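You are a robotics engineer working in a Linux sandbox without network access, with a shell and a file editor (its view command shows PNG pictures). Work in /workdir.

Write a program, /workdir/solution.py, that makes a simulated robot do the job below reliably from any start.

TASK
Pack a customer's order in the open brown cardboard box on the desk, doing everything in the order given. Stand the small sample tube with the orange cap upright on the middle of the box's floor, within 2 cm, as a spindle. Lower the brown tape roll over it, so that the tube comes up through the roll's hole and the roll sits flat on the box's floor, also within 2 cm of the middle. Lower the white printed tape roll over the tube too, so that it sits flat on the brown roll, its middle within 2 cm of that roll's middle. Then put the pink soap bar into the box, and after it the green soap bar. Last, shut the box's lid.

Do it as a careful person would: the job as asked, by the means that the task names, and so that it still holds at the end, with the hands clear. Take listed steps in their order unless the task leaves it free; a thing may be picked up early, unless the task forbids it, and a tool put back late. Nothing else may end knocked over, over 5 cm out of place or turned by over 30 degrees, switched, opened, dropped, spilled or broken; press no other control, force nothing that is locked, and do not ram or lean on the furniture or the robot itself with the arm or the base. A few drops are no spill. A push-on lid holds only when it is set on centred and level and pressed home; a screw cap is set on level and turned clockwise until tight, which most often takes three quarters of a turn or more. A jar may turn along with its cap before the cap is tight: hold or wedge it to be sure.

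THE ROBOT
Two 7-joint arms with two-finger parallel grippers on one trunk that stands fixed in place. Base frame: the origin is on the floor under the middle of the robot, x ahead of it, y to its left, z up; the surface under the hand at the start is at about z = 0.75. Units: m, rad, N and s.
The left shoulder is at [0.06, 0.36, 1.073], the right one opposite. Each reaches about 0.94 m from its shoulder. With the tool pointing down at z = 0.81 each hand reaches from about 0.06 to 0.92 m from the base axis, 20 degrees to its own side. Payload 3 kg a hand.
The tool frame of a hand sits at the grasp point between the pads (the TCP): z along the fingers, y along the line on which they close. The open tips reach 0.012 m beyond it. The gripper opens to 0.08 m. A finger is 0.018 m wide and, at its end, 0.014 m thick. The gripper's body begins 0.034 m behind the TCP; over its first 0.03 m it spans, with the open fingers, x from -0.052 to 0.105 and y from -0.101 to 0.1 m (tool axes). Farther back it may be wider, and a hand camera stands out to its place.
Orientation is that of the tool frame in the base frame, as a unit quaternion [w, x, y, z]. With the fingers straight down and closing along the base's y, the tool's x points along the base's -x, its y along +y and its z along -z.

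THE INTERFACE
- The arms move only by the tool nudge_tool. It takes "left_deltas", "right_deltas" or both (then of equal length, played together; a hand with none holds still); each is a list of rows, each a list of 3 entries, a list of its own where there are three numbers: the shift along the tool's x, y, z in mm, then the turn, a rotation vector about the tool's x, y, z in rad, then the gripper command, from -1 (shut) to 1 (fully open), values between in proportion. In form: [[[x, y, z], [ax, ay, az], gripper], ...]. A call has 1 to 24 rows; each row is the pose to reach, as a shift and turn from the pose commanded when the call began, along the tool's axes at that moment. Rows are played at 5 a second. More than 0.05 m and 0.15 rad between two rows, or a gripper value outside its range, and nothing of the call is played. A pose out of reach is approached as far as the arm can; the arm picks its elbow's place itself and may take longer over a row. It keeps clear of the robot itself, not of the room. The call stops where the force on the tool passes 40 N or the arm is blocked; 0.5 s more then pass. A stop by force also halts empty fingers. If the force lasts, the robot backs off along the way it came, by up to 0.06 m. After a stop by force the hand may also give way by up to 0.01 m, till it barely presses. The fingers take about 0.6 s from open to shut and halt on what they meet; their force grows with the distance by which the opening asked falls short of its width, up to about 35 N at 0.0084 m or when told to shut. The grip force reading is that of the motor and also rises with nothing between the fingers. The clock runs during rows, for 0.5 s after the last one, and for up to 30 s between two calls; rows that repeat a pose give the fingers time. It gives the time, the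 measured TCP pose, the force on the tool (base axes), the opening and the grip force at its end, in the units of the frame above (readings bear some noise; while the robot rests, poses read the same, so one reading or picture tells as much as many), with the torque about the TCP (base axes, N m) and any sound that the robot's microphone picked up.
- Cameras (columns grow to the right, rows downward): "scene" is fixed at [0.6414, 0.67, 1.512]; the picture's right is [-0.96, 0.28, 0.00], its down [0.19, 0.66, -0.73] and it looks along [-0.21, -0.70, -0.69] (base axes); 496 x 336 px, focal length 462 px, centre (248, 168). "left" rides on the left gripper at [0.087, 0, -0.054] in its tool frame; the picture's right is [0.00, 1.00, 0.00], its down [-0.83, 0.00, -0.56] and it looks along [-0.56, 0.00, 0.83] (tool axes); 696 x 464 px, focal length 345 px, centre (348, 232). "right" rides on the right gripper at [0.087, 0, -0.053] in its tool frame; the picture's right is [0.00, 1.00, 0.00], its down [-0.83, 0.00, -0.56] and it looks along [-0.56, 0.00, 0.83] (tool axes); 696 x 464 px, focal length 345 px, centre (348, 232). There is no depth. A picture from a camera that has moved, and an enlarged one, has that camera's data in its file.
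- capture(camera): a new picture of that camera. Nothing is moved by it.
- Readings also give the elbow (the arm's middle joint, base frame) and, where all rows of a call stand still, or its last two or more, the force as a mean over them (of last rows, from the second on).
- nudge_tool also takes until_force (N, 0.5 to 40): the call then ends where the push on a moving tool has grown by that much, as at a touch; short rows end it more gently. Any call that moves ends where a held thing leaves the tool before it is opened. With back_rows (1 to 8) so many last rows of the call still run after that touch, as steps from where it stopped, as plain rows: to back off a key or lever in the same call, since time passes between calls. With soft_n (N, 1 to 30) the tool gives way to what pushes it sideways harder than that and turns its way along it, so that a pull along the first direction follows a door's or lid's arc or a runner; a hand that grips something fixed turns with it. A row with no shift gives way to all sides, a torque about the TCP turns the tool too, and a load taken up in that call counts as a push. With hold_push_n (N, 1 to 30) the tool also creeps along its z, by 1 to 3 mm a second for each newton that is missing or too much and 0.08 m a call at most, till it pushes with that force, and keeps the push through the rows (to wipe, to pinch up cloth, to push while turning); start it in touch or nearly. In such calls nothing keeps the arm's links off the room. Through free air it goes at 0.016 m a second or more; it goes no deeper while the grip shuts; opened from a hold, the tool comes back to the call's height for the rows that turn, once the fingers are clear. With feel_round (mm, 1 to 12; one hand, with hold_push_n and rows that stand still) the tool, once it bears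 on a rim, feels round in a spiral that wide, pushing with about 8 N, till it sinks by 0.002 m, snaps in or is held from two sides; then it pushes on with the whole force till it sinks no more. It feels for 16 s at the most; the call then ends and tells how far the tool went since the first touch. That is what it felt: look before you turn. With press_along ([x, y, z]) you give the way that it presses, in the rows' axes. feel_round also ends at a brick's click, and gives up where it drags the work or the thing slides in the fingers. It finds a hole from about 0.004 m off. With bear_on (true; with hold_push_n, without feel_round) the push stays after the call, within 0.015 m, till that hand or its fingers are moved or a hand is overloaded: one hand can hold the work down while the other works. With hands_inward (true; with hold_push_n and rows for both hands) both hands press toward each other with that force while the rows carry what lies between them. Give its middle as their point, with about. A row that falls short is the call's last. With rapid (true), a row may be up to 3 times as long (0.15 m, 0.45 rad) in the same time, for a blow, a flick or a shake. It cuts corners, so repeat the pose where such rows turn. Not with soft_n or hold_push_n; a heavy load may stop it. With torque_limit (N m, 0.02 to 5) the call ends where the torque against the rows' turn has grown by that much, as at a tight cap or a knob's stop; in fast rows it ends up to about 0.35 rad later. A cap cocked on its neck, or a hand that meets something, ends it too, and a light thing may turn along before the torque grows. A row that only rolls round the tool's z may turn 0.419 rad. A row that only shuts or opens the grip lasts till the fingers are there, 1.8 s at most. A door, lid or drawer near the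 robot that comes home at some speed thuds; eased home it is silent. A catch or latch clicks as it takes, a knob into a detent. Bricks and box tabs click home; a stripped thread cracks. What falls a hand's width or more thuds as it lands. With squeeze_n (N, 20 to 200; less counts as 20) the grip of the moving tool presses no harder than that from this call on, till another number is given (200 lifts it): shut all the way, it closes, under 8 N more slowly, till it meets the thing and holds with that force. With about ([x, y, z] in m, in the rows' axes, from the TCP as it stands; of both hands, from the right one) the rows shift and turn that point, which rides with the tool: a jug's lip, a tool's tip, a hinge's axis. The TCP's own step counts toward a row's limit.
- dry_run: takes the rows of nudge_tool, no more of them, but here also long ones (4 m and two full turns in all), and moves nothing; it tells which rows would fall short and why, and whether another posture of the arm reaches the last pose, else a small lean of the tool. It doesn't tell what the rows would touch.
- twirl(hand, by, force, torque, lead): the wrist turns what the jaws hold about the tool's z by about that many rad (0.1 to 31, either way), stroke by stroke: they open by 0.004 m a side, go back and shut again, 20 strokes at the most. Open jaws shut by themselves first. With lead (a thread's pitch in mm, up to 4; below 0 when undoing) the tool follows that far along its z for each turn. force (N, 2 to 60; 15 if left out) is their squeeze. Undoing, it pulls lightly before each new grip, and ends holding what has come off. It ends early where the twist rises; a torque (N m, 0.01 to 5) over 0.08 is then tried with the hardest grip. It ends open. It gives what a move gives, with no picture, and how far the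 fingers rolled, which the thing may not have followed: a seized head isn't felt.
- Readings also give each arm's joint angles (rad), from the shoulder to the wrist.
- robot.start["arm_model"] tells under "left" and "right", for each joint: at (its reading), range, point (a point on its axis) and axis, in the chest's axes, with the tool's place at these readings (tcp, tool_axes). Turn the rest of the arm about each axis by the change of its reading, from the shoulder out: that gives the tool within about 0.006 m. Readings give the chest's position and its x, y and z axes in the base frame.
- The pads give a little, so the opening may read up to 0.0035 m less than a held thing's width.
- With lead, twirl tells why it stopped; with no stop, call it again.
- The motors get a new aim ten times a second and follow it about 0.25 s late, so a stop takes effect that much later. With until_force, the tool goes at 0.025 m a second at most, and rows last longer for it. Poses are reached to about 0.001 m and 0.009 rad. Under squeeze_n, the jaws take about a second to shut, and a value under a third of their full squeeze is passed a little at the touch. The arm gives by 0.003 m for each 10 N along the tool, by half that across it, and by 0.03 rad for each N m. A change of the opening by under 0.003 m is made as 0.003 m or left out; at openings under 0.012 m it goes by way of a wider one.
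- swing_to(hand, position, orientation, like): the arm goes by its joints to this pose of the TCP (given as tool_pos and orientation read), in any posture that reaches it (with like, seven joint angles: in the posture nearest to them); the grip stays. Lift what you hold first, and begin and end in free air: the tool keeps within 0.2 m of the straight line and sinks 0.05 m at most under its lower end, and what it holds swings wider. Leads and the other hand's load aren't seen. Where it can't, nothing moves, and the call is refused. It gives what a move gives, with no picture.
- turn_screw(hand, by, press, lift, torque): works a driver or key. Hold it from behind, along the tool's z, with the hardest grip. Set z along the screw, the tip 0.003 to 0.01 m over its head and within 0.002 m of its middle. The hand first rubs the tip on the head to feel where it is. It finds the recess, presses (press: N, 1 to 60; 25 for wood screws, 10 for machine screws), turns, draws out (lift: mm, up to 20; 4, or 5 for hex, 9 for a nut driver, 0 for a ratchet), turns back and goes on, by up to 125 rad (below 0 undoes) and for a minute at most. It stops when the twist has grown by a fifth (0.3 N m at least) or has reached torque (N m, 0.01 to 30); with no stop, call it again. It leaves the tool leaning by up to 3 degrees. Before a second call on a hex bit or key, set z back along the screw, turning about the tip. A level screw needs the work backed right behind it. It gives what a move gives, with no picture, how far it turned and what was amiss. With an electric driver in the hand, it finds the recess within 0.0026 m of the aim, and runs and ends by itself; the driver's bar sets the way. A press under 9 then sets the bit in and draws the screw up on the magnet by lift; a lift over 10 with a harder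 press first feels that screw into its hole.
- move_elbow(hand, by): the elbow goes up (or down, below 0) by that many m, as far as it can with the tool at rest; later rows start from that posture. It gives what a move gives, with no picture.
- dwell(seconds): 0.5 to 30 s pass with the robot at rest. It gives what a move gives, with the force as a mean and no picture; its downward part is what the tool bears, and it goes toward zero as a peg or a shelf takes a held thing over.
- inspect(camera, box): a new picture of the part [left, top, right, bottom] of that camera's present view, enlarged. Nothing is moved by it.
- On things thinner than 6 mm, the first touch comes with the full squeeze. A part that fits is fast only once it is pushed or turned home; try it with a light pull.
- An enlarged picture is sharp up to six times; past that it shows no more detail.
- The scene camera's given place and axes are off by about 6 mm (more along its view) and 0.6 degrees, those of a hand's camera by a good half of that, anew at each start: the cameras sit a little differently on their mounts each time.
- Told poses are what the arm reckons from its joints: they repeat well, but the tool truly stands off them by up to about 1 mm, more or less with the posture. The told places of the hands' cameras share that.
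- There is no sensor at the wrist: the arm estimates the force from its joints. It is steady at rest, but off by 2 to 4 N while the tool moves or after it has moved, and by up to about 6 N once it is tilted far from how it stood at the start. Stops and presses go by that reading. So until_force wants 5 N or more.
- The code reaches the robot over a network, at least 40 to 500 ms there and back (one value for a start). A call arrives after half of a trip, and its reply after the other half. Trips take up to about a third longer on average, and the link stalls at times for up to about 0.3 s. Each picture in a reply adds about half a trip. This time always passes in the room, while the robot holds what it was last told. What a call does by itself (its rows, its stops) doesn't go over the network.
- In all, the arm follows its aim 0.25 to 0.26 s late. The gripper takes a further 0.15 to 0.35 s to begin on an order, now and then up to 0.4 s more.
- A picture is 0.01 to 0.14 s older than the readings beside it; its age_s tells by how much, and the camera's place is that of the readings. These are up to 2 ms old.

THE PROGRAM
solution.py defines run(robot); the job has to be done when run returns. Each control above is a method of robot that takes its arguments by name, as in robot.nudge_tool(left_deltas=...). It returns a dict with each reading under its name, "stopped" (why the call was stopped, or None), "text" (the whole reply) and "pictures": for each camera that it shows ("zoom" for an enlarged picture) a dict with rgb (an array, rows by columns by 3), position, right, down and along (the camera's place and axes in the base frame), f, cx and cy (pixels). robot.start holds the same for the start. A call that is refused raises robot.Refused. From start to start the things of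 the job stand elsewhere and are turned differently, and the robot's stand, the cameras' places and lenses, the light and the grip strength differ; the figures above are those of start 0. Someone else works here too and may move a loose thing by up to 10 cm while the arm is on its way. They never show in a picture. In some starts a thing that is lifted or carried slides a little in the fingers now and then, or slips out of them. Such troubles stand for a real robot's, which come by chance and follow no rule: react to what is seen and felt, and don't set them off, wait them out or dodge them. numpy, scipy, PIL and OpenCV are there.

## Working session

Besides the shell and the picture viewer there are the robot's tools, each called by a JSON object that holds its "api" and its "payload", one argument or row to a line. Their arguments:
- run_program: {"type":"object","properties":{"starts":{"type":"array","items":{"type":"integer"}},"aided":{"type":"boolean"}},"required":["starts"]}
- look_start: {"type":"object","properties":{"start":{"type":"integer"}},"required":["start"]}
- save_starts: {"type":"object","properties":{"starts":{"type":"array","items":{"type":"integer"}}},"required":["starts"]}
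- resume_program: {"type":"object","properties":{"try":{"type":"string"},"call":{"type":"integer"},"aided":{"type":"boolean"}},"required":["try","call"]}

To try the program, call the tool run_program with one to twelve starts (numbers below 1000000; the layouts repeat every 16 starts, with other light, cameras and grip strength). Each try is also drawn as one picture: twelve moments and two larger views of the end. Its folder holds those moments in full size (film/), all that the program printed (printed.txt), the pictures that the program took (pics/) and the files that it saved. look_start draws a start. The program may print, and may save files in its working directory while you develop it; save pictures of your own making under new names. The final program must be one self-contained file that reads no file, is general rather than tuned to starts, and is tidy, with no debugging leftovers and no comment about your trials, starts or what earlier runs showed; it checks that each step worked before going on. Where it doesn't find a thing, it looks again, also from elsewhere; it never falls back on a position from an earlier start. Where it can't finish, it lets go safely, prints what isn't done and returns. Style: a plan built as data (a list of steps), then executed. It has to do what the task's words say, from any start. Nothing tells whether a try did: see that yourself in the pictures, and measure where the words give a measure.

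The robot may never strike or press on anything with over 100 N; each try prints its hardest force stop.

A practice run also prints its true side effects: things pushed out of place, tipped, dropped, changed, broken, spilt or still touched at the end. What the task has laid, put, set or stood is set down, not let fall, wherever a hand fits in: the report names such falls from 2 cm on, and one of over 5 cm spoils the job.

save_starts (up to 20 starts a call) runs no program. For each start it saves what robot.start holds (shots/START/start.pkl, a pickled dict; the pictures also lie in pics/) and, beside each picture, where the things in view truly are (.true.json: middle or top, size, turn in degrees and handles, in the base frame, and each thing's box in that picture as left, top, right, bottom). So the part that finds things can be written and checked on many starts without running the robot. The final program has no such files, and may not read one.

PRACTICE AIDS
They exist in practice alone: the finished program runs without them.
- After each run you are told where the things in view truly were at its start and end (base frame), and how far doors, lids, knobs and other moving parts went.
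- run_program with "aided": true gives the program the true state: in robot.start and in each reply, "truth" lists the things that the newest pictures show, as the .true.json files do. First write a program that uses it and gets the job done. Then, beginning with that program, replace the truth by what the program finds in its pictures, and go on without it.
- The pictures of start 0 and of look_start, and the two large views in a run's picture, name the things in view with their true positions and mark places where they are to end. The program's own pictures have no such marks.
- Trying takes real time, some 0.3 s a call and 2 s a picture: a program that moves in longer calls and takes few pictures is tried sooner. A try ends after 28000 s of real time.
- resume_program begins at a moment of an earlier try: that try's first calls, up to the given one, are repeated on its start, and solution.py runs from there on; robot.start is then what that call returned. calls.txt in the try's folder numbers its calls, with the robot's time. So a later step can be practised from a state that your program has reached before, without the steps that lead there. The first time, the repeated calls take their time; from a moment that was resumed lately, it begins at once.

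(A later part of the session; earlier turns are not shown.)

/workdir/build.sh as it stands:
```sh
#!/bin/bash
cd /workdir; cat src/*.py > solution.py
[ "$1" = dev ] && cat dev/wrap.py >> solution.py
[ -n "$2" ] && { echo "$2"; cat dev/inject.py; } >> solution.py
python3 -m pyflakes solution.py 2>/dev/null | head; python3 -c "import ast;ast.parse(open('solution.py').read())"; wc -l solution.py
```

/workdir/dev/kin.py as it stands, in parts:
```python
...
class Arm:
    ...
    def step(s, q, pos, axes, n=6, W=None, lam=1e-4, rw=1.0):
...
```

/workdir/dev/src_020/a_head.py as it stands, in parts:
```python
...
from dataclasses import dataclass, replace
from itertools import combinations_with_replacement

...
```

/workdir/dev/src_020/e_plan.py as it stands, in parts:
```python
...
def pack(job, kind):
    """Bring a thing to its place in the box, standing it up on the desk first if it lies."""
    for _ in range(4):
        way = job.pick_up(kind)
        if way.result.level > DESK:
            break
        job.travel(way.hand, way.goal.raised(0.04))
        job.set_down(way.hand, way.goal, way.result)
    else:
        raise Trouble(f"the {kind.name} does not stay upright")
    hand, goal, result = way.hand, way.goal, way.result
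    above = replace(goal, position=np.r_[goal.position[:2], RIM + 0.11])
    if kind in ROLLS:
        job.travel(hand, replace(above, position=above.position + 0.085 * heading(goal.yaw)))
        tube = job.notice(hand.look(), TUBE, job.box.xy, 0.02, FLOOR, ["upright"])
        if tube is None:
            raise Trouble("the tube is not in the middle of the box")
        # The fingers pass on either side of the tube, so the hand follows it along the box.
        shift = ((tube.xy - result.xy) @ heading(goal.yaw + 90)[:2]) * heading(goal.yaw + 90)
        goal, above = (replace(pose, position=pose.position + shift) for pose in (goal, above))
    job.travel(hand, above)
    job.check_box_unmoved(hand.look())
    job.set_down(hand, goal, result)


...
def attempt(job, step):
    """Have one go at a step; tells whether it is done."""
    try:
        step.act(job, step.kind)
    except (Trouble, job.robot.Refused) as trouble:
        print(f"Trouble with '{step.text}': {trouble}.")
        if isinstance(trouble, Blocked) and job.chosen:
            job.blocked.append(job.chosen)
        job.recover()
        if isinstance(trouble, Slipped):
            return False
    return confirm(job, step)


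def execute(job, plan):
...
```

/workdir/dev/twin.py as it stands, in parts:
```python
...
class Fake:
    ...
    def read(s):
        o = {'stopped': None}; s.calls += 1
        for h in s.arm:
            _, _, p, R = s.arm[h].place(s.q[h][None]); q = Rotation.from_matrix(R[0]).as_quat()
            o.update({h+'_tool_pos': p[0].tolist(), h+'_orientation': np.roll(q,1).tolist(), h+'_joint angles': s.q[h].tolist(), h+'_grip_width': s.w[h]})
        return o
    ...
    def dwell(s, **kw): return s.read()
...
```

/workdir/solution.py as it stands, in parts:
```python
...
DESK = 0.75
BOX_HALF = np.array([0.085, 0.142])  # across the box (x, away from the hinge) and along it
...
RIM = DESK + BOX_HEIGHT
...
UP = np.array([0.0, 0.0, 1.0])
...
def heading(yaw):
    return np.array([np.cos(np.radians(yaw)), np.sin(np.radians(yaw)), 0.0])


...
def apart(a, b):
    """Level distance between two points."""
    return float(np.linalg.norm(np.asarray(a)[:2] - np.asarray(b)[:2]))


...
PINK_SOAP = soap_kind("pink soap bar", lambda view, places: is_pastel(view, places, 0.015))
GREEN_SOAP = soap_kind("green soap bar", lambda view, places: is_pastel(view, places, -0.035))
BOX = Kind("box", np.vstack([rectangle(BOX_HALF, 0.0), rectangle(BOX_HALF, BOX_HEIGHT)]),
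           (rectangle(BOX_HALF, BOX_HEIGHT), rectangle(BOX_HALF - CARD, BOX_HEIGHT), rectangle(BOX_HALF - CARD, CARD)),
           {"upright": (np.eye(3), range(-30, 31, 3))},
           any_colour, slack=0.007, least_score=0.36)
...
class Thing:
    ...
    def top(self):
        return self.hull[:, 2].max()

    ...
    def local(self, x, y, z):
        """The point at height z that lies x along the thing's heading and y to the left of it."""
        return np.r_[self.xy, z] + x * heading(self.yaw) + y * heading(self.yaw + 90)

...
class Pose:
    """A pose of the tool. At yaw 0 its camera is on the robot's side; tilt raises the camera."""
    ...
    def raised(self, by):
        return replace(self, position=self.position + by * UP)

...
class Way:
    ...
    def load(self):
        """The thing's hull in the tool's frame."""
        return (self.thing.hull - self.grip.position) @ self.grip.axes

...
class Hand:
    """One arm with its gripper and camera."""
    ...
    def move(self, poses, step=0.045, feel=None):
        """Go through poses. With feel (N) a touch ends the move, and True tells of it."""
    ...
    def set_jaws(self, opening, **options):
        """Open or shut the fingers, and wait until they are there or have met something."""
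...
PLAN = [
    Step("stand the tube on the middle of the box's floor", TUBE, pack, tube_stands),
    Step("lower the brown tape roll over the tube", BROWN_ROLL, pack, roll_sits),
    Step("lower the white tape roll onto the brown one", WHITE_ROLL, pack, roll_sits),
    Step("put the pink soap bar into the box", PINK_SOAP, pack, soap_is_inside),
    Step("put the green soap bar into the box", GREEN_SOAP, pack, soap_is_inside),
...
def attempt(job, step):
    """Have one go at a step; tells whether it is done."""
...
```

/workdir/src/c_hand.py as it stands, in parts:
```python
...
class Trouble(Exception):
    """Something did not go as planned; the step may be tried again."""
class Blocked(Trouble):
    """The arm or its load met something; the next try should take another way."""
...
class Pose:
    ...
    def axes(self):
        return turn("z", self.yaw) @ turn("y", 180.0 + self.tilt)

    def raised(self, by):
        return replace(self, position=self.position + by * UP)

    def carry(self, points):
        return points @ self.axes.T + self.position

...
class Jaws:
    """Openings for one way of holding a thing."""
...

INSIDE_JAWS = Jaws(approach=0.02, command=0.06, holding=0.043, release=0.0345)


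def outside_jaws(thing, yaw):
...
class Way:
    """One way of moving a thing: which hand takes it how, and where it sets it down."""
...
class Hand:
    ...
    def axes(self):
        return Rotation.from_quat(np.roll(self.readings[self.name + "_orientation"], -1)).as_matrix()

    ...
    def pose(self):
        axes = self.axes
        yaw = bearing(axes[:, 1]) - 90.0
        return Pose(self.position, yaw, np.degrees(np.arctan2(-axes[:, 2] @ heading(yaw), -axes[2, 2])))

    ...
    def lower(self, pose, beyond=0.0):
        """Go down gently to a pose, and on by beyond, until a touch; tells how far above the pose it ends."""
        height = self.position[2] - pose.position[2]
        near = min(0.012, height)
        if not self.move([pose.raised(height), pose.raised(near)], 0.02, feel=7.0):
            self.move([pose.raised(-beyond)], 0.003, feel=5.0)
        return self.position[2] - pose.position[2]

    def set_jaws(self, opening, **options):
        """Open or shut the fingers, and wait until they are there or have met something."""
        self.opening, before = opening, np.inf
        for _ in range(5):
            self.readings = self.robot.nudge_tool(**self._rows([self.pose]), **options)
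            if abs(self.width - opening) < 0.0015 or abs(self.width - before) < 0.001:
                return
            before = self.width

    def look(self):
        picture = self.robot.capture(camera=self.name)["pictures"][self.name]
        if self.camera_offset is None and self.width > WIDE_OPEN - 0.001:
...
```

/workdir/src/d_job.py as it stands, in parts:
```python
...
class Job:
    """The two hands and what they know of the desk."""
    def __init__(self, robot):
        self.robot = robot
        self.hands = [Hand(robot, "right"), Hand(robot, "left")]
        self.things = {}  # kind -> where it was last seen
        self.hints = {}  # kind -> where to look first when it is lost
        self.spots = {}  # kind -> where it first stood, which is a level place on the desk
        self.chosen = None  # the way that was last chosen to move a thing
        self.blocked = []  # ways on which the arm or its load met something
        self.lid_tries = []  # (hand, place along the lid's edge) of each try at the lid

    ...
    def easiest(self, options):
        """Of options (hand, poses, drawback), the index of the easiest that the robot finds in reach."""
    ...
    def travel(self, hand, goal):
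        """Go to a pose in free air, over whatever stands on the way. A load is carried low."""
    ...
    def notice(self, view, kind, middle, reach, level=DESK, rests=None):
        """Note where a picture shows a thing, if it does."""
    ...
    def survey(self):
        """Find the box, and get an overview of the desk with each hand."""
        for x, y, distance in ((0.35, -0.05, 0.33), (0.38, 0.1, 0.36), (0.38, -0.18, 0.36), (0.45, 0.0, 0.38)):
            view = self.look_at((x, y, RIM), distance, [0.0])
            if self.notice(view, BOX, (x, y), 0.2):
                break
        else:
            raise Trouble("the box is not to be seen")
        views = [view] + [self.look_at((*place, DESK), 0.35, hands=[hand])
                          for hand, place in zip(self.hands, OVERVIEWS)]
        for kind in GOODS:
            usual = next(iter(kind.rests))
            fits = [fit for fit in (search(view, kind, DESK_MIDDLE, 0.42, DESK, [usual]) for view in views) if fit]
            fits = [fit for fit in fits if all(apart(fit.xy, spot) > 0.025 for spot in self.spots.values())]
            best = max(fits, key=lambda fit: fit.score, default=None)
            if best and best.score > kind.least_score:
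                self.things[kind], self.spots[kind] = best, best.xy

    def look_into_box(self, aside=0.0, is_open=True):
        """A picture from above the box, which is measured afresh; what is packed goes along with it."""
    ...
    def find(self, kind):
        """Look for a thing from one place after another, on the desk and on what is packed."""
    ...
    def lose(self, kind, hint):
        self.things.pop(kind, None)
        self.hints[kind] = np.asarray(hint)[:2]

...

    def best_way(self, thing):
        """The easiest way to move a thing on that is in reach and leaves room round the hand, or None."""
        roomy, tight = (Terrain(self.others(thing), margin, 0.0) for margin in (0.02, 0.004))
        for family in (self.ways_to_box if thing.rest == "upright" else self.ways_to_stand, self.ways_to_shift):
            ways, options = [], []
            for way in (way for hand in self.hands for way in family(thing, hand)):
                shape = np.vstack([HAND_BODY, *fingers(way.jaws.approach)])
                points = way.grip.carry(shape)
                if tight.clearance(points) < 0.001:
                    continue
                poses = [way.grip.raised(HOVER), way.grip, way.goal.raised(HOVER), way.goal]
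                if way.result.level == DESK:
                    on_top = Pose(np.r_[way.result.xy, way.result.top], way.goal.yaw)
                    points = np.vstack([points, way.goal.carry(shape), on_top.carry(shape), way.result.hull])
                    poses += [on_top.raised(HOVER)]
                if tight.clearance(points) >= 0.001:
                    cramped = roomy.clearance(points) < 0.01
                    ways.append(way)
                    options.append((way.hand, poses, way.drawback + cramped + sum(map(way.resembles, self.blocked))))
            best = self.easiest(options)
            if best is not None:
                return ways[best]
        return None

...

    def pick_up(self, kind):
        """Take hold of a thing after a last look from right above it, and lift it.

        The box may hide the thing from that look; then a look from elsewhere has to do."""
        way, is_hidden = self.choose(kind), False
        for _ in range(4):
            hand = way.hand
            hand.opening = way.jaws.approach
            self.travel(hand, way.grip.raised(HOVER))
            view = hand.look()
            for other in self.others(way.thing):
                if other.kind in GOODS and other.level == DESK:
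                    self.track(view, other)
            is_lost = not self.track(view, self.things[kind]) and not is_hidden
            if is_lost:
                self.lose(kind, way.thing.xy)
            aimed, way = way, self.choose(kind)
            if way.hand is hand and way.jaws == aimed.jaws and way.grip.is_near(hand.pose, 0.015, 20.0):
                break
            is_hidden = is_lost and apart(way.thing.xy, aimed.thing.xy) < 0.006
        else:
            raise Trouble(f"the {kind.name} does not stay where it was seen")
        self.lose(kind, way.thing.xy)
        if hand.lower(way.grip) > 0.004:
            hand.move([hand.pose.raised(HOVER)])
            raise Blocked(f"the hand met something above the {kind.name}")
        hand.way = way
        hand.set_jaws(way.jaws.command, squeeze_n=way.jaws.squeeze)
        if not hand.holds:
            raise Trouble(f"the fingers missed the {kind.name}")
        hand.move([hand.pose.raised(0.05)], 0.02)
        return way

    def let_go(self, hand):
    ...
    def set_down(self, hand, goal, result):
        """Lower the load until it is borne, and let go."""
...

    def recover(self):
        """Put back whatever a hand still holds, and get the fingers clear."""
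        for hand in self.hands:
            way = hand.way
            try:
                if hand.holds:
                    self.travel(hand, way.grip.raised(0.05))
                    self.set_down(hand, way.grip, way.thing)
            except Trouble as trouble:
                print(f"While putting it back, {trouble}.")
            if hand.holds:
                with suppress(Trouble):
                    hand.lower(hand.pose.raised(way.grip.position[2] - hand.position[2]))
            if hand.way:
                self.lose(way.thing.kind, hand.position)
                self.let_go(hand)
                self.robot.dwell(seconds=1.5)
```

View /tmp/z.png

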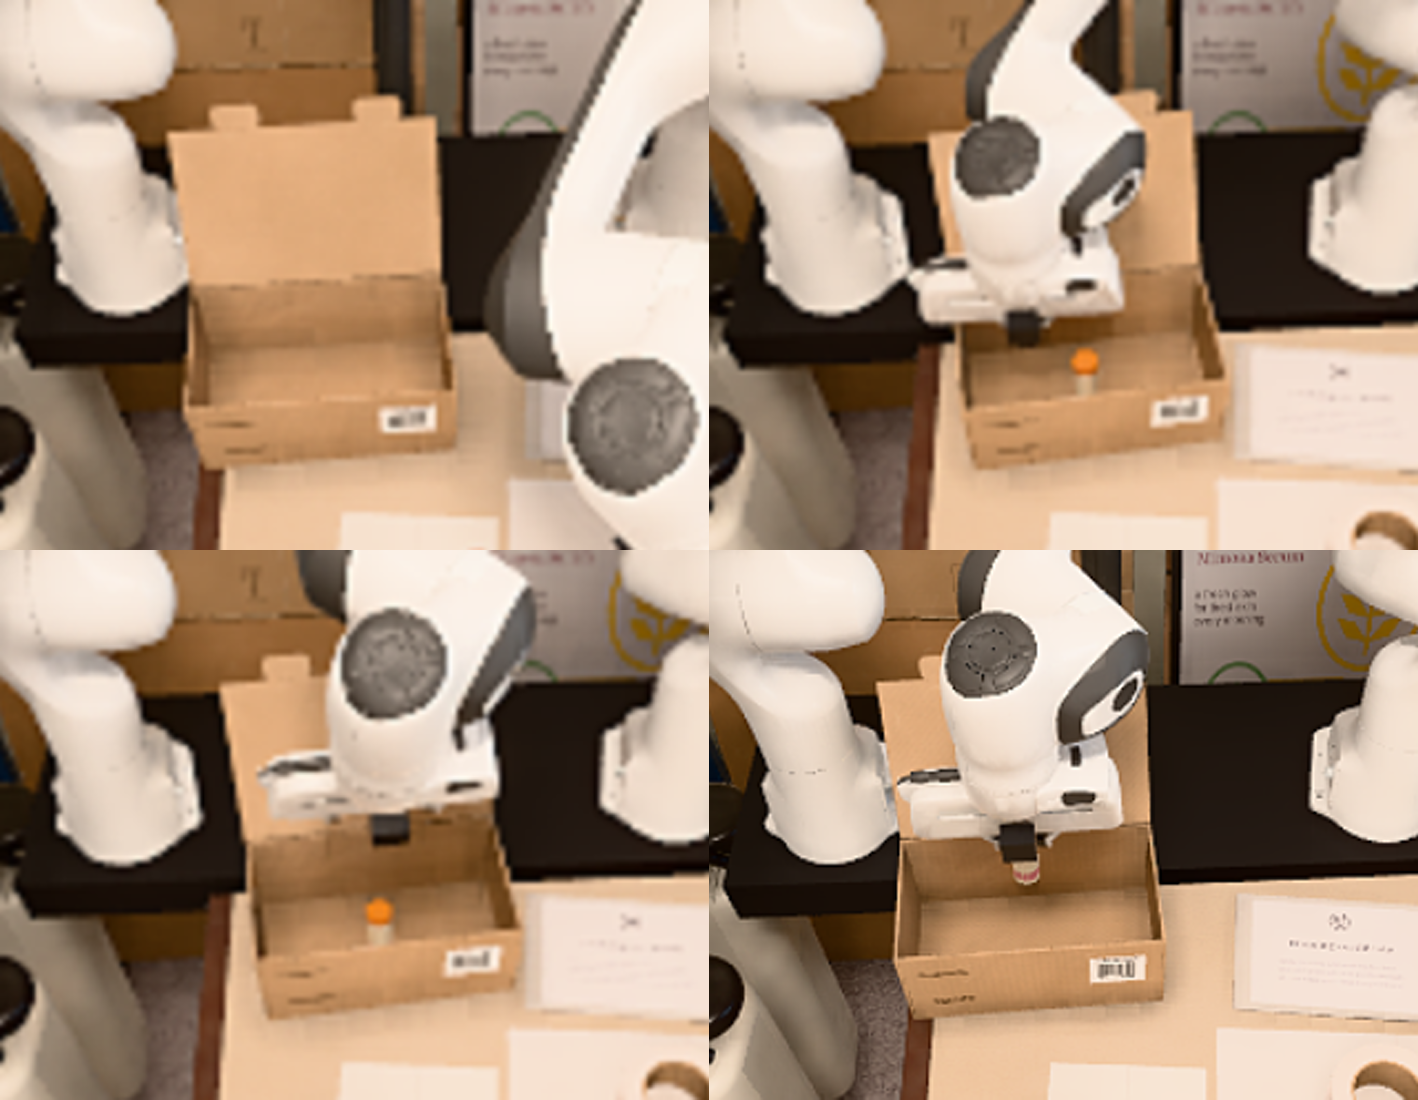

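```bash
cd /workdir && ./build.sh && cat >> solution.py <<'EOF'

def run(robot):
    hand = Hand(robot, "left"); rng = np.random.default_rng(0); hand.opening = 0.0
    def truth():
        T = {t["name"]: t for t in robot.capture(camera="scene")["truth"] if "centre" in t}
        return T["toner box"], T.get("emulsion sample tube")
    for i in range(10):
        hand.set_jaws(0.05); robot.dwell(seconds=1.0)
        box, tube = truth(); print(i, np.round(hand.position, 3), "box", box["centre"], box["yaw"], "tube", tube and (tube["centre"], tube["tilt"]))
        if not tube or tube["tilt"] > 3 or abs(tube["centre"][1] - box["centre"][1]) > 0.025 or abs(tube["centre"][0] - box["centre"][0]) > 0.02: break
        g = Pose(np.r_[tube["centre"][:2], 0.819], box["yaw"] - 90, 15.0)
        hand.move([g.raised(0.12), g], 0.03); hand.set_jaws(0.0, squeeze_n=25)
        hand.move([g.raised(0.05), Pose(np.r_[np.array(box["centre"][:2]) + rng.uniform(-0.008, 0.008, 2), 0.948 + rng.uniform(-0.01, 0.02)], g.yaw, 15.0)], 0.03)
EOF
```

```text
1328 solution.py
```

{"api": "resume_program", "payload": {
  "try": "020_start106",
  "call": 21,
  "aided": true
}}

```text
start 106: the program ran to its end; ended at 73 s after 17 calls; force stops 0; side effects: test tube tipped; test tube was dropped, not set down; emulsion sample tube was let fall 17 cm into its place; picture: runs/023_start106/film.png
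truly, at the start (base frame, m): emulsion sample tube middle [0.549, 0.054, 0.788], turned 18.0 degrees; toner box top [0.288, -0.098, 0.754], turned 92.0 degrees; brown tape roll middle [0.579, -0.085, 0.774], turned 83.0 degrees; printed tape roll middle [0.523, 0.264, 0.774], turned -93.0 degrees; unstamped soap bar middle [0.661, 0.113, 0.762], turned -166.0 degrees; toner box middle [0.288, -0.098, 0.806], turned 92.0 degrees; unstamped soap bar middle [0.706, -0.026, 0.762], turned -140.0 degrees; toner box lid middle [0.157, -0.102, 0.94], turned to 120.0 degrees (shut 0.0, open 130.0)
truly, at the end (base frame, m): emulsion sample tube middle [0.265, -0.041, 0.768], turned 19.0 degrees; toner box top [0.288, -0.098, 0.754], turned 92.0 degrees; brown tape roll middle [0.579, -0.085, 0.774], turned 83.0 degrees; printed tape roll middle [0.523, 0.264, 0.774], turned -93.0 degrees; unstamped soap bar middle [0.661, 0.113, 0.762], turned -166.0 degrees; toner box middle [0.288, -0.098, 0.806], turned 92.0 degrees; unstamped soap bar middle [0.706, -0.026, 0.762], turned -140.0 degrees; toner box lid middle [0.157, -0.102, 0.94], turned to 120.0 degrees (shut 0.0, open 130.0); wrapping paper offcut middle [0.6, -0.012, 0.75], its own corners [[0.741, -0.111, 0.75], [0.757, 0.059, 0.75], [0.459, 0.087, 0.75], [0.443, -0.082, 0.75]], 100% lying open; certificate holder middle [0.318, 0.26, 0.752], turned 82.0 degrees
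truly, parts that move: toner box lid turns from 0 (shut) to 130 (open) degrees: 120 at the start, 120 to 120 on the way, 120 at the end; top desk pedestal drawer slides from 0 (shut) to 425 (open) mm: 0 at the start, 0 to 0 on the way, 0 at the end
0 [ 0.291 -0.097  0.948] box [0.288, -0.098, 0.806] 92.0 tube ([0.289, -0.097, 0.791], 0)
1 [ 0.29  -0.102  0.939] box [0.288, -0.098, 0.806] 92.0 tube ([0.29, -0.101, 0.791], 0)
2 [ 0.281 -0.092  0.966] box [0.288, -0.098, 0.806] 92.0 tube ([0.265, -0.041, 0.768], 89)
```

```bash
cd /workdir && cp dev/solution_020.py solution.py && cat > dev/moved.py <<'EOF'
import pickle, glob, numpy as np, sys, os
n=0
for run in sorted(glob.glob('/workdir/runs/0*')):
    last={}; fs=sorted(glob.glob(run+'/v*.pkl')); n+=bool(fs)
    for f in fs:
        d=pickle.load(open(f,'rb'))
        T=d.get('truth') or []
        for t in T:
            if 'centre' not in t: continue
            c=np.array(t['centre']); nm=t['name']
            if 'soap' in nm:
                if t['tilt']>3 or c[2]>0.765: continue
                S=last.setdefault('soap',[])
                if all(np.linalg.norm(c-s)>0.012 for s in S):
                    S.append(c)
                    if len(S)>2: print(run.split('/')[-1], f.split('/')[-1], 'soap', S[:2], '->', c)
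            elif 'roll' in nm or 'tube' in nm:
                if nm in last and np.linalg.norm(c-last[nm])>0.012 and abs(c[2]-last[nm][2])<0.002 and c[0]>0.4: print(run.split('/')[-1], f.split('/')[-1], nm, last[nm], '->', c)
                last[nm]=c
print(n)
EOF
python3 dev/moved.py; grep -l "slipped" runs/*/printed.txt | wc -l; grep -h "slipped\|Dropping" runs/0*/printed.txt -H | grep -v "^runs/01[78]" | cut -c1-170
```

```text
009_start36 v019.pkl brown tape roll [ 0.36  -0.142  0.938] -> [0.695 0.09  0.938]
009_start36 v020.pkl brown tape roll [0.695 0.09  0.938] -> [ 0.689 -0.08   0.938]
009_start36 v021.pkl brown tape roll [ 0.689 -0.08   0.938] -> [ 0.49  -0.12   0.938]
009_start36 v022.pkl brown tape roll [ 0.49  -0.12   0.938] -> [0.471 0.075 0.939]
009_start36 v023.pkl brown tape roll [0.471 0.075 0.939] -> [0.494 0.271 0.938]
009_start36 v024.pkl brown tape roll [0.494 0.271 0.938] -> [0.691 0.275 0.938]
009_start36 v025.pkl brown tape roll [0.691 0.275 0.938] -> [0.545 0.441 0.938]
009_start36 v032.pkl brown tape roll [ 0.359 -0.142  0.938] -> [0.696 0.09  0.936]
009_start36 v033.pkl brown tape roll [0.696 0.09  0.936] -> [ 0.69  -0.081  0.938]
009_start36 v034.pkl brown tape roll [ 0.69  -0.081  0.938] -> [ 0.489 -0.12   0.939]
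009_start36 v035.pkl brown tape roll [ 0.489 -0.12   0.939] -> [0.472 0.075 0.938]
009_start36 v036.pkl brown tape roll [0.472 0.075 0.938] -> [0.495 0.27  0.938]
009_start36 v037.pkl brown tape roll [0.495 0.27  0.938] -> [0.691 0.275 0.938]
009_start36 v038.pkl brown tape roll [0.691 0.275 0.938] -> [0.545 0.441 0.939]
009_start36 v045.pkl brown tape roll [ 0.359 -0.141  0.938] -> [0.696 0.09  0.936]
009_start36 v046.pkl brown tape roll [0.696 0.09  0.936] -> [ 0.69  -0.081  0.937]
009_start36 v047.pkl brown tape roll [ 0.69  -0.081  0.937] -> [ 0.49  -0.12   0.937]
009_start36 v048.pkl brown tape roll [ 0.49  -0.12   0.937] -> [0.473 0.075 0.938]
009_start36 v049.pkl brown tape roll [0.473 0.075 0.938] -> [0.494 0.27  0.937]
009_start36 v050.pkl brown tape roll [0.494 0.27  0.937] -> [0.692 0.273 0.937]
009_start36 v051.pkl brown tape roll [0.692 0.273 0.937] -> [0.544 0.44  0.938]
009_start36 v058.pkl brown tape roll [ 0.359 -0.142  0.937] -> [0.695 0.091 0.936]
009_start36 v059.pkl brown tape roll [0.695 0.091 0.936] -> [ 0.689 -0.081  0.937]
009_start36 v060.pkl brown tape roll [ 0.689 -0.081  0.937] -> [ 0.491 -0.114  0.938]
009_start36 v061.pkl brown tape roll [ 0.491 -0.114  0.938] -> [0.469 0.08  0.937]
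009_start36 v062.pkl brown tape roll [0.469 0.08  0.937] -> [0.491 0.274 0.938]
009_start36 v063.pkl brown tape roll [0.491 0.274 0.938] -> [0.691 0.274 0.938]
009_start36 v064.pkl brown tape roll [0.691 0.274 0.938] -> [0.545 0.442 0.937]
011_start35 v016.pkl soap [array([0.722, 0.086, 0.762]), array([ 0.701, -0.094,  0.762])] -> [0.517 0.295 0.762]
011_start35 v023.pkl soap [array([0.722, 0.086, 0.762]), array([ 0.701, -0.094,  0.762])] -> [ 0.615 -0.073  0.762]
011_start36 v048.pkl soap [array([0.731, 0.146, 0.762]), array([ 0.712, -0.11 ,  0.762])] -> [0.558 0.041 0.762]
014_start36 v021.pkl soap [array([0.731, 0.146, 0.762]), array([ 0.712, -0.11 ,  0.762])] -> [0.562 0.041 0.762]
014_start37 v020.pkl soap [array([0.726, 0.083, 0.762]), array([ 0.733, -0.032,  0.762])] -> [0.509 0.33  0.762]
014_start37 v025.pkl soap [array([0.726, 0.083, 0.762]), array([ 0.733, -0.032,  0.762])] -> [ 0.539 -0.097  0.762]
014_start38 v016.pkl soap [array([0.705, 0.079, 0.762]), array([ 0.707, -0.083,  0.762])] -> [ 0.565 -0.032  0.762]
014_start39 v016.pkl soap [array([0.713, 0.086, 0.762]), array([ 0.741, -0.047,  0.762])] -> [0.526 0.306 0.762]
014_start39 v021.pkl soap [array([0.713, 0.086, 0.762]), array([ 0.741, -0.047,  0.762])] -> [ 0.569 -0.034  0.762]
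014_start40 v016.pkl soap [array([0.687, 0.123, 0.762]), array([ 0.677, -0.073,  0.762])] -> [0.519 0.3   0.762]
016_start45 v020.pkl soap [array([0.733, 0.144, 0.762]), array([ 0.684, -0.032,  0.762])] -> [ 0.589 -0.044  0.762]
017_start57 v010.pkl emulsion sample tube [ 0.437 -0.081  0.764] -> [0.669 0.119 0.764]
017_start59 v005.pkl emulsion sample tube [0.605 0.055 0.788] -> [ 0.49  -0.029  0.788]
017_start60 v011.pkl emulsion sample tube [ 0.49  -0.026  0.764] -> [0.629 0.111 0.764]
017_start60 v012.pkl emulsion sample tube [0.629 0.111 0.764] -> [0.616 0.035 0.764]
017_start63 v005.pkl emulsion sample tube [ 0.641 -0.068  0.788] -> [ 0.577 -0.072  0.788]
018_start67 v016.pkl soap [array([0.722, 0.086, 0.762]), array([ 0.701, -0.094,  0.762])] -> [0.713 0.097 0.762]
018_start67 v024.pkl soap [array([0.722, 0.086, 0.762]), array([ 0.701, -0.094,  0.762])] -> [0.605 0.127 0.762]
018_start70 v016.pkl soap [array([0.705, 0.079, 0.762]), array([ 0.707, -0.083,  0.762])] -> [0.675 0.109 0.762]
018_start70 v022.pkl soap [array([0.705, 0.079, 0.762]), array([ 0.707, -0.083,  0.762])] -> [0.593 0.04  0.762]
50
24
runs/011_start35/printed.txt:Trouble with 'put the green soap bar into the box': the green soap bar slipped out of the fingers.
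runs/014_start37/printed.txt:While putting it back, the tube slipped out of the fingers.
runs/014_start37/printed.txt:Trouble with 'put the green soap bar into the box': the green soap bar slipped out of the fingers.
runs/014_start43/printed.txt:Trouble with 'put the green soap bar into the box': the green soap bar slipped out of the fingers.
runs/016_start45/printed.txt:Trouble with 'put the green soap bar into the box': the green soap bar slipped out of the fingers.
runs/016_start48/printed.txt:Trouble with 'put the green soap bar into the box': the green soap bar slipped out of the fingers.
runs/016_start48/printed.txt:Trouble with 'put the green soap bar into the box': the green soap bar slipped out of the fingers.
runs/016_start52/printed.txt:Trouble with 'put the pink soap bar into the box': the pink soap bar slipped out of the fingers.
runs/020_start104/printed.txt:Trouble with 'stand the tube on the middle of the box's floor': the tube slipped out of the fingers.
runs/020_start104/printed.txt:Trouble with 'put the pink soap bar into the box': the pink soap bar slipped out of the fingers.
runs/020_start106/printed.txt:Trouble with 'stand the tube on the middle of the box's floor': the tube slipped out of the fingers.
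```

```bash
cd /workdir && python3 - <<'EOF'
def sub(f, a, b, n=1):
    s=open(f).read(); assert s.count(a)==n, (f, a, s.count(a)); open(f,'w').write(s.replace(a,b))
sub('src/c_hand.py','''INSIDE_JAWS = Jaws(approach=0.02, command=0.06, holding=0.043, release=0.0345)
''','''INSIDE_JAWS = Jaws(approach=0.02, command=0.06, holding=0.043, release=0.0345)
SHUT_JAWS = Jaws(approach=0.0, command=0.0, holding=0.0, release=0.0)  # for pushing and dragging
''')
sub('src/c_hand.py','''    def raised(self, by):
        return replace(self, position=self.position + by * UP)
''','''    def shifted(self, by):
        return replace(self, position=self.position + by)

    def raised(self, by):
        return self.shifted(by * UP)
''')
sub('src/c_hand.py','''    def set_jaws(self, opening, **options):''','''    def slide(self, start, end):
        """Come down at start, bear lightly on what is there, go level to end, and rise."""
        height = self.lower(start)
        try:
            if height > 0.012:
                raise Blocked(f"the {self.name} hand met something on its way down")
            self.move([start.raised(height - 0.002), end.raised(height - 0.002)], 0.005)
        finally:
            self.move([self.pose.raised(0.06)], 0.02)

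    def set_jaws(self, opening, **options):''')
sub('src/d_job.py','''    def best_way(self, thing):''','''    def ways_to_drag(self, thing, hand):
        """Draw a thing that the fingers cannot get round out into the open, by bearing on its top."""
        for aside in (0.0, 45.0, -45.0) if thing.level == DESK else ():
            shift = 0.06 * heading(self.box.yaw + aside)
            for yaw in self.box.yaw + np.arange(0, 360, 30):
                for tilt in (0.0, 15.0, 30.0, 45.0):
                    grip = Pose(np.r_[thing.middle, thing.top + 0.008], yaw, tilt)
                    yield Way(hand, SHUT_JAWS, thing, grip, replace(thing, xy=thing.xy + shift[:2]),
                              grip.shifted(shift), abs(aside) / 90)

    def best_way(self, thing):''')
sub('src/d_job.py','''        for family in (self.ways_to_box if thing.rest == "upright" else self.ways_to_stand, self.ways_to_shift):
''','''        direct = self.ways_to_box if thing.rest == "upright" else self.ways_to_stand
        for family in (direct, self.ways_to_shift, self.ways_to_drag):
''')
sub('src/d_job.py','''                if way.result.level == DESK:
''','''                if way.jaws is SHUT_JAWS:
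                    points = np.vstack([points, way.goal.carry(shape), way.result.hull + 0.003 * UP])
                elif way.result.level == DESK:
''')
sub('src/d_job.py','''    def pick_up(self, kind):
        """Take hold of a thing after a last look from right above it, and lift it.
''','''    def approach(self, kind):
        """Bring a hand over a thing and take a last look from there; gives the way to move it.
''')
sub('src/d_job.py','''                break
            is_hidden = is_lost and apart(way.thing.xy, aimed.thing.xy) < 0.006
        else:
            raise Trouble(f"the {kind.name} does not stay where it was seen")
        self.lose(kind, way.thing.xy)
        if hand.lower''','''                self.lose(kind, way.thing.xy)
                return way
            is_hidden = is_lost and apart(way.thing.xy, aimed.thing.xy) < 0.006
        raise Trouble(f"the {kind.name} does not stay where it was seen")

    def pick_up(self, way):
        hand, kind = way.hand, way.thing.kind
        if hand.lower''')
sub('src/d_job.py','''        hand.move([hand.pose.raised(0.05)], 0.02)
        return way
''','''        hand.move([hand.pose.raised(0.05)], 0.02)
''')
sub('src/d_job.py','''    def recover(self):''','''    def put_box_back(self):
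        """If the box has been knocked out of its place, push it back by the rim, one wall at a time."""
        for _ in range(4):
            self.look_into_box()
            box = self.box
            if apart(box.xy, self.box_place) < 0.025:
                return
            x, y = (self.box_place - box.xy) @ box.axes[:2, :2]
            if abs(x) > abs(y):
                wall, shift = box.local(BOX_HALF[0], 0.0, RIM + 0.004), x * heading(box.yaw)
            else:
                wall, shift = box.local(0.0, np.sign(y) * BOX_HALF[1], RIM + 0.004), y * heading(box.yaw + 90)
            ahead = shift / np.linalg.norm(shift)
            start, end = (Pose(wall + by, box.yaw + 180) for by in (-0.03 * ahead, shift - 0.015 * ahead))
            best = self.easiest([(hand, [start.raised(0.04), start, end], 0.0) for hand in self.hands])
            if best is None:
                raise Trouble("no hand can push the box back")
            hand = self.hands[best]
            hand.opening = 0.0
            self.travel(hand, start.raised(0.04))
            hand.slide(start, end)

    def recover(self):''')
sub('src/d_job.py','''            if self.notice(view, BOX, (x, y), 0.2):
                break
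''','''            if self.notice(view, BOX, (x, y), 0.2):
                self.box_place = self.box.xy
                break
''')
sub('src/d_job.py','''        self.chosen = None  #''','''        self.box_place = None  # where the box first stood
        self.chosen = None  #''')
sub('src/e_plan.py','''    for _ in range(4):
        way = job.pick_up(kind)
        if way.result.level > DESK:
''','''    for _ in range(5):
        way = job.approach(kind)
        if way.jaws is SHUT_JAWS:
            way.hand.slide(way.grip, way.goal)
            continue
        job.pick_up(way)
        if way.result.level > DESK:
''')
sub('src/e_plan.py','''        job.travel(hand, replace(above, position=above.position + 0.085 * heading(goal.yaw)))''','''        job.travel(hand, above.shifted(0.085 * heading(goal.yaw)))''')
sub('src/e_plan.py','''        goal, above = (replace(pose, position=pose.position + shift) for pose in (goal, above))''','''        goal, above = goal.shifted(shift), above.shifted(shift)''')
sub('src/e_plan.py','''        job.recover()
        if isinstance(trouble, Slipped):
            return False
''','''        job.recover()
        if isinstance(trouble, (Blocked, Slipped)) and step.kind is not BOX:
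            job.put_box_back()
        if isinstance(trouble, Slipped):
            return False
''')
EOF
./build.sh dev && cat >> solution.py <<'EOF'

def _test(robot):
    job = Job(robot); job.survey()
    def show(tag):
        T = [t for t in robot.capture(camera="scene")["truth"]]
        print("T", tag, [(t["name"][:9], t.get("centre") or t.get("middle"), t.get("yaw"), t.get("tilt")) for t in T if any(k in t["name"] for k in ("soap", "paper", "sheet"))])
    show("start")
    for kind, tilt, d in ((PINK_SOAP, 0.0, 180), (PINK_SOAP, 30.0, 180), (PINK_SOAP, 45.0, 180), (GREEN_SOAP, 15.0, 90)):
        th = job.find(kind)
        opts = [(h, [Pose(np.r_[th.middle, th.top + 0.008], y, tilt).raised(r) for r in (0.08, 0)], 0.0) for h in job.hands for y in (0, 180)]
        h, (hov, g), _ = opts[job.easiest(opts)]; h.opening = 0.0; job.travel(h, hov)
        h.slide(g, g.shifted(0.06 * heading(d))); job.travel(h, h.home); show((kind.name, tilt, g.yaw))
_run = _test
EOF
```

```text
1446 solution.py
```

{"api": "run_program", "payload": {
  "starts": [72],
  "aided": true
}}

```text
start 72: the program crashed; ended at 98 s after 44 calls; force stops 2, the hardest at 40 N; side effects: none; picture: runs/024_start72/film.png
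truly, at the start (base frame, m): emulsion sample tube middle [0.556, 0.038, 0.788], turned -134.0 degrees; toner box top [0.288, -0.098, 0.754], turned 92.0 degrees; brown tape roll middle [0.522, -0.078, 0.774], turned 51.0 degrees; printed tape roll middle [0.517, 0.299, 0.774], turned -66.0 degrees; unstamped soap bar middle [0.687, 0.123, 0.762], turned -78.0 degrees; toner box middle [0.288, -0.098, 0.806], turned 92.0 degrees; unstamped soap bar middle [0.677, -0.073, 0.762], turned -45.0 degrees; toner box lid middle [0.157, -0.102, 0.94], turned to 120.0 degrees (shut 0.0, open 130.0)
truly, at the end (base frame, m): emulsion sample tube middle [0.556, 0.038, 0.788], turned -134.0 degrees; toner box top [0.288, -0.098, 0.754], turned 92.0 degrees; brown tape roll middle [0.522, -0.078, 0.774], turned 51.0 degrees; printed tape roll middle [0.517, 0.299, 0.774], turned -67.0 degrees; unstamped soap bar middle [0.571, 0.12, 0.762], turned -79.0 degrees; toner box middle [0.288, -0.098, 0.806], turned 92.0 degrees; unstamped soap bar middle [0.677, -0.073, 0.762], turned -45.0 degrees; toner box lid middle [0.157, -0.102, 0.94], turned to 120.0 degrees (shut 0.0, open 130.0); wrapping paper offcut middle [0.6, -0.012, 0.75], its own corners [[0.741, -0.111, 0.75], [0.757, 0.058, 0.75], [0.458, 0.086, 0.75], [0.443, -0.083, 0.75]], 100% lying open; certificate holder middle [0.318, 0.26, 0.752], turned 82.0 degrees; large white wrapping sheet middle [0.622, 0.455, 0.75], its own corners [[0.765, 0.069, 0.75], [0.838, 0.805, 0.75], [0.479, 0.841, 0.751], [0.407, 0.104, 0.75]], 100% lying open; top desk pedestal drawer middle [0.63, -0.005, 0.483], slid to 0.0 (shut 0.0, open 0.425)
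truly, parts that move: toner box lid turns from 0 (shut) to 130 (open) degrees: 120 at the start, 120 to 120 on the way, 120 at the end; top desk pedestal drawer slides from 0 (shut) to 425 (open) mm: 0 at the start, 0 to 0 on the way, 0 at the end
T start [('unstamped', [0.687, 0.123, 0.762], -78.0, 0), ('unstamped', [0.677, -0.073, 0.762], -45.0, 0), ('wrapping ', [0.6, -0.012, 0.75], None, None), ('large whi', [0.622, 0.455, 0.75], None, None)]
T ('pink soap bar', 0.0, 0) [('unstamped', [0.63, 0.122, 0.762], -78.0, 0), ('unstamped', [0.677, -0.073, 0.762], -45.0, 0), ('large whi', [0.622, 0.455, 0.75], None, None)]
T ('pink soap bar', 30.0, 0) [('unstamped', [0.571, 0.123, 0.762], -78.0, 0), ('unstamped', [0.677, -0.073, 0.762], -45.0, 0), ('large whi', [0.622, 0.455, 0.75], None, None)]
END done=0 t=98 cpu=23
Traceback (most recent call last):
  File "solution.py", line 1442, in run
    with contextlib.redirect_stdout(buf): _run(_Spy(robot))
                                          ~~~~^^^^^^^^^^^^^
  File "solution.py", line 1458, in _test
    h.slide(g, g.shifted(0.06 * heading(d))); job.travel(h, h.home); show((kind.name, tilt, g.yaw))
    ~~~~~~~^^^^^^^^^^^^^^^^^^^^^^^^^^^^^^^^^
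  File "solution.py", line 733, in slide
    self.move([start.raised(height - 0.002), end.raised(height - 0.002)], 0.005)
    ~~~~~~~~~^^^^^^^^^^^^^^^^^^^^^^^^^^^^^^^^^^^^^^^^^^^^^^^^^^^^^^^^^^^^^^^^^^^
  File "solution.py", line 714, in move
    raise Blocked(f"the {self.name} hand was stopped: {stopped}")
<run_path>.Blocked: the left hand was stopped: stopped in row 3 (left hand): the force on the tool passed its limit at 40 N (the readings are from after the stop); the commanded pose is now the measured one
```

```bash
cd /workdir && cut -c1-200 runs/024_start72/log.txt | tail -22; tail -14 runs/024_start72/calls.txt
```

```text
    v1 box upr r=0.200 s=0.64 [ 0.289 -0.097] yaw 2 err [1.3 1.1] z [0.75, 0.863] tilt 0
    calibrated right [ 3.6 -1.3  3.9  0.1  0.  -3.1]
    v1 tube upr r=0.420 s=0.68 [0.557 0.04 ] yaw 0 err [1.  2.1] z [0.75, 0.825] tilt 0
    v2 tube upr r=0.420 s=0.78 [0.558 0.037] yaw 0 err [ 1.7 -0.7] z [0.75, 0.825] tilt 0
    v3 tube upr r=0.420 s=0.33 [0.394 0.049] yaw 0 err [-161.6   11.3] z [0.75, 0.825] tilt 0
    v1 brown upr r=0.420 s=0.65 [ 0.523 -0.076] yaw 0 err [0.9 1.7] z [0.75, 0.798] tilt 0
    v2 brown upr r=0.420 s=0.82 [ 0.523 -0.078] yaw 0 err [ 1.2 -0.1] z [0.75, 0.798] tilt 0
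    v1 white upr r=0.420 s=0.49 [0.518 0.303] yaw 0 err [1.1 4.1] z [0.75, 0.798] tilt 0
    v3 white upr r=0.420 s=0.74 [0.518 0.298] yaw 0 err [ 0.5 -0.6] z [0.75, 0.798] tilt 0
    v2 pink  lyi r=0.420 s=0.47 [0.689 0.123] yaw 101 err [1.9 0.5] z [0.75, 0.774] tilt 0
    v3 pink  lyi r=0.420 s=0.69 [0.688 0.122] yaw 102 err [ 1.5 -0.5] z [0.75, 0.774] tilt 0
    v2 green lyi r=0.420 s=0.84 [ 0.679 -0.073] yaw 135 err [ 2.1 -0. ] z [0.75, 0.774] tilt 0
T start [('unstamped', [0.687, 0.123, 0.762], -78.0, 0), ('unstamped', [0.677, -0.073, 0.762], -45.0, 0), ('wrapping ', [0.6, -0.012, 0.75], None, None), ('large whi', [0.622, 0.455, 0.75], None, None
    v4 pink  lyi r=0.250 s=0.75 [0.688 0.122] yaw 102 err [ 0.9 -0.7] z [0.75, 0.774] tilt 0
    [50] l [0.6882 0.122  0.7871] w=0.0 F=[1.0, 0.8, 0.7] stopped in row 5 (left hand): the force on th 
T ('pink soap bar', 0.0, 0) [('unstamped', [0.63, 0.122, 0.762], -78.0, 0), ('unstamped', [0.677, -0.073, 0.762], -45.0, 0), ('large whi', [0.622, 0.455, 0.75], None, None)]
    v5 pink  lyi r=0.250 s=0.77 [0.63  0.123] yaw 102 err [0.1 0.9] z [0.75, 0.774] tilt 0
    [73] l [0.6312 0.1228 0.7892] w=0.0 F=[-0.5, 2.7, 1.4] stopped in row 4 (left hand): the force on th 
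T ('pink soap bar', 30.0, 0) [('unstamped', [0.571, 0.123, 0.762], -78.0, 0), ('unstamped', [0.677, -0.073, 0.762], -45.0, 0), ('large whi', [0.622, 0.455, 0.75], None, None)]
    v6 pink  lyi r=0.250 s=0.74 [0.572 0.121] yaw 101 err [ 0.8 -1.6] z [0.75, 0.774] tilt 0
    [96] l [0.5719 0.1211 0.7897] w=0.0 F=[-2.1, 1.6, 1.4] stopped in row 4 (left hand): the force on th 
    [97] l [0.5726 0.1211 0.7893] w=0.01 F=[-1.1, 1.7, 1.2] stopped in row 3 (left hand): the force on th 
31 72.9 s nudge_tool
32 76.1 s nudge_tool
33 77.4 s nudge_tool
34 80.7 s nudge_tool
35 80.8 s capture
36 81.1 s dry_run
37 84.5 s nudge_tool
38 84.7 s capture
39 86.8 s dry_run
40 91.1 s nudge_tool
41 94.7 s nudge_tool
42 96.1 s nudge_tool
43 97.1 s nudge_tool
44 98.4 s nudge_tool
```

View /workdir/runs/024_start72/film.png

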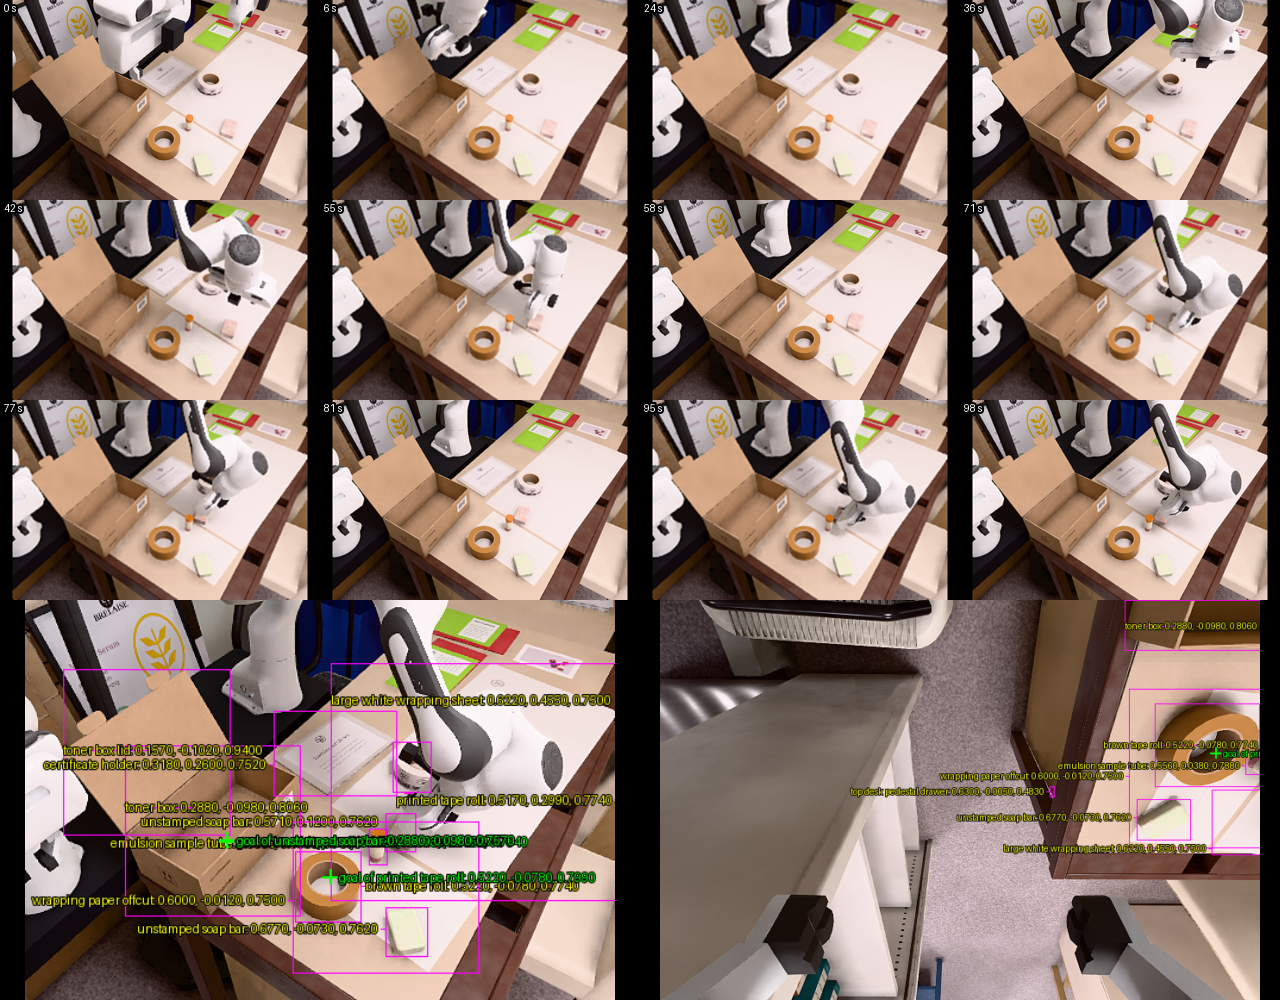

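```bash
cd /workdir && python3 - <<'EOF'
def sub(f, a, b, n=1):
    s=open(f).read(); assert s.count(a)==n, (f, a, s.count(a)); open(f,'w').write(s.replace(a,b))
sub('src/d_job.py','''        """Draw a thing that the fingers cannot get round out into the open, by bearing on its top."""
        for aside in (0.0, 45.0, -45.0) if thing.level == DESK else ():
            shift = 0.06 * heading(self.box.yaw + aside)
            for yaw in self.box.yaw + np.arange(0, 360, 30):
                for tilt in (0.0, 15.0, 30.0, 45.0):
                    grip = Pose(np.r_[thing.middle, thing.top + 0.008], yaw, tilt)
                    yield Way(hand, SHUT_JAWS, thing, grip, replace(thing, xy=thing.xy + shift[:2]),
                              grip.shifted(shift), abs(aside) / 90)
''','''        """Draw a thing that the fingers cannot get round out into the open, by bearing on its top.

        The fingers trail, so that they do not dig in."""
        point = np.r_[thing.middle, thing.top + 0.008]
        for aside in (0.0, 45.0, -45.0) if thing.level == DESK else ():
            shift = 0.06 * heading(self.box.yaw + aside)
            result = replace(thing, xy=thing.xy + shift[:2])
            for yaw, tilt in product(self.box.yaw + np.arange(0, 360, 15), (-15.0, 0.0, 15.0, 30.0, 45.0)):
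                grip = Pose(point, yaw, tilt)
                if grip.axes[:, 2] @ shift < 0.001:
                    yield Way(hand, SHUT_JAWS, thing, grip, result, grip.shifted(shift), abs(aside) / 90)
''')
sub('src/a_head.py','import combinations_with_replacement','import combinations_with_replacement, product')
EOF
./build.sh dev && cat >> solution.py <<'EOF'

def _test(robot):
    job = Job(robot); job.survey()
    def show(tag):
        T = [t for t in robot.capture(camera="scene")["truth"]]
        print("T", tag, [(t["name"][:9], t.get("centre") or t.get("middle"), t.get("yaw"), t.get("tilt")) for t in T if any(k in t["name"] for k in ("soap", "paper", "sheet", "box", "tube")) and "lid" not in t["name"]])
    show("start")
    def drag(kind, tilt, d):
        th = job.find(kind)
        opts = [(h, [Pose(np.r_[th.middle, th.top + 0.008], d, tilt).raised(r) for r in (0.08, 0)], 0.0) for h in job.hands]
        h, (hov, g), _ = opts[job.easiest(opts)]; h.opening = 0.0; job.travel(h, hov)
        try: h.slide(g, g.shifted(0.06 * heading(d)))
        except Trouble as t: print("T", t)
        job.lose(kind, th.xy); job.find(kind); job.travel(job.hands[1], job.hands[1].home); show((kind.name, tilt, g.yaw))
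    drag(PINK_SOAP, 45.0, 90); drag(PINK_SOAP, 30.0, 180)
    w = job.approach(PINK_SOAP); job.pick_up(w); job.travel(w.hand, w.goal.raised(0.04)); job.set_down(w.hand, w.goal, w.result)
    job.travel(job.hands[1], job.hands[1].home); show("stood")
    drag(PINK_SOAP, 15.0, w.goal.yaw)
    attempt(job, PLAN[0])
    home = job.box_place
    for off in ((0.0, 0.066), (0.04, 0.066), (0.0, 0.0)):
        job.box_place = home + off
        try: job.put_box_back()
        except Trouble as t: print("T", t)
        for h in job.hands: job.travel(h, h.home)
        show(("box", off))
_run = _test
EOF
```

```text
1449 solution.py
```

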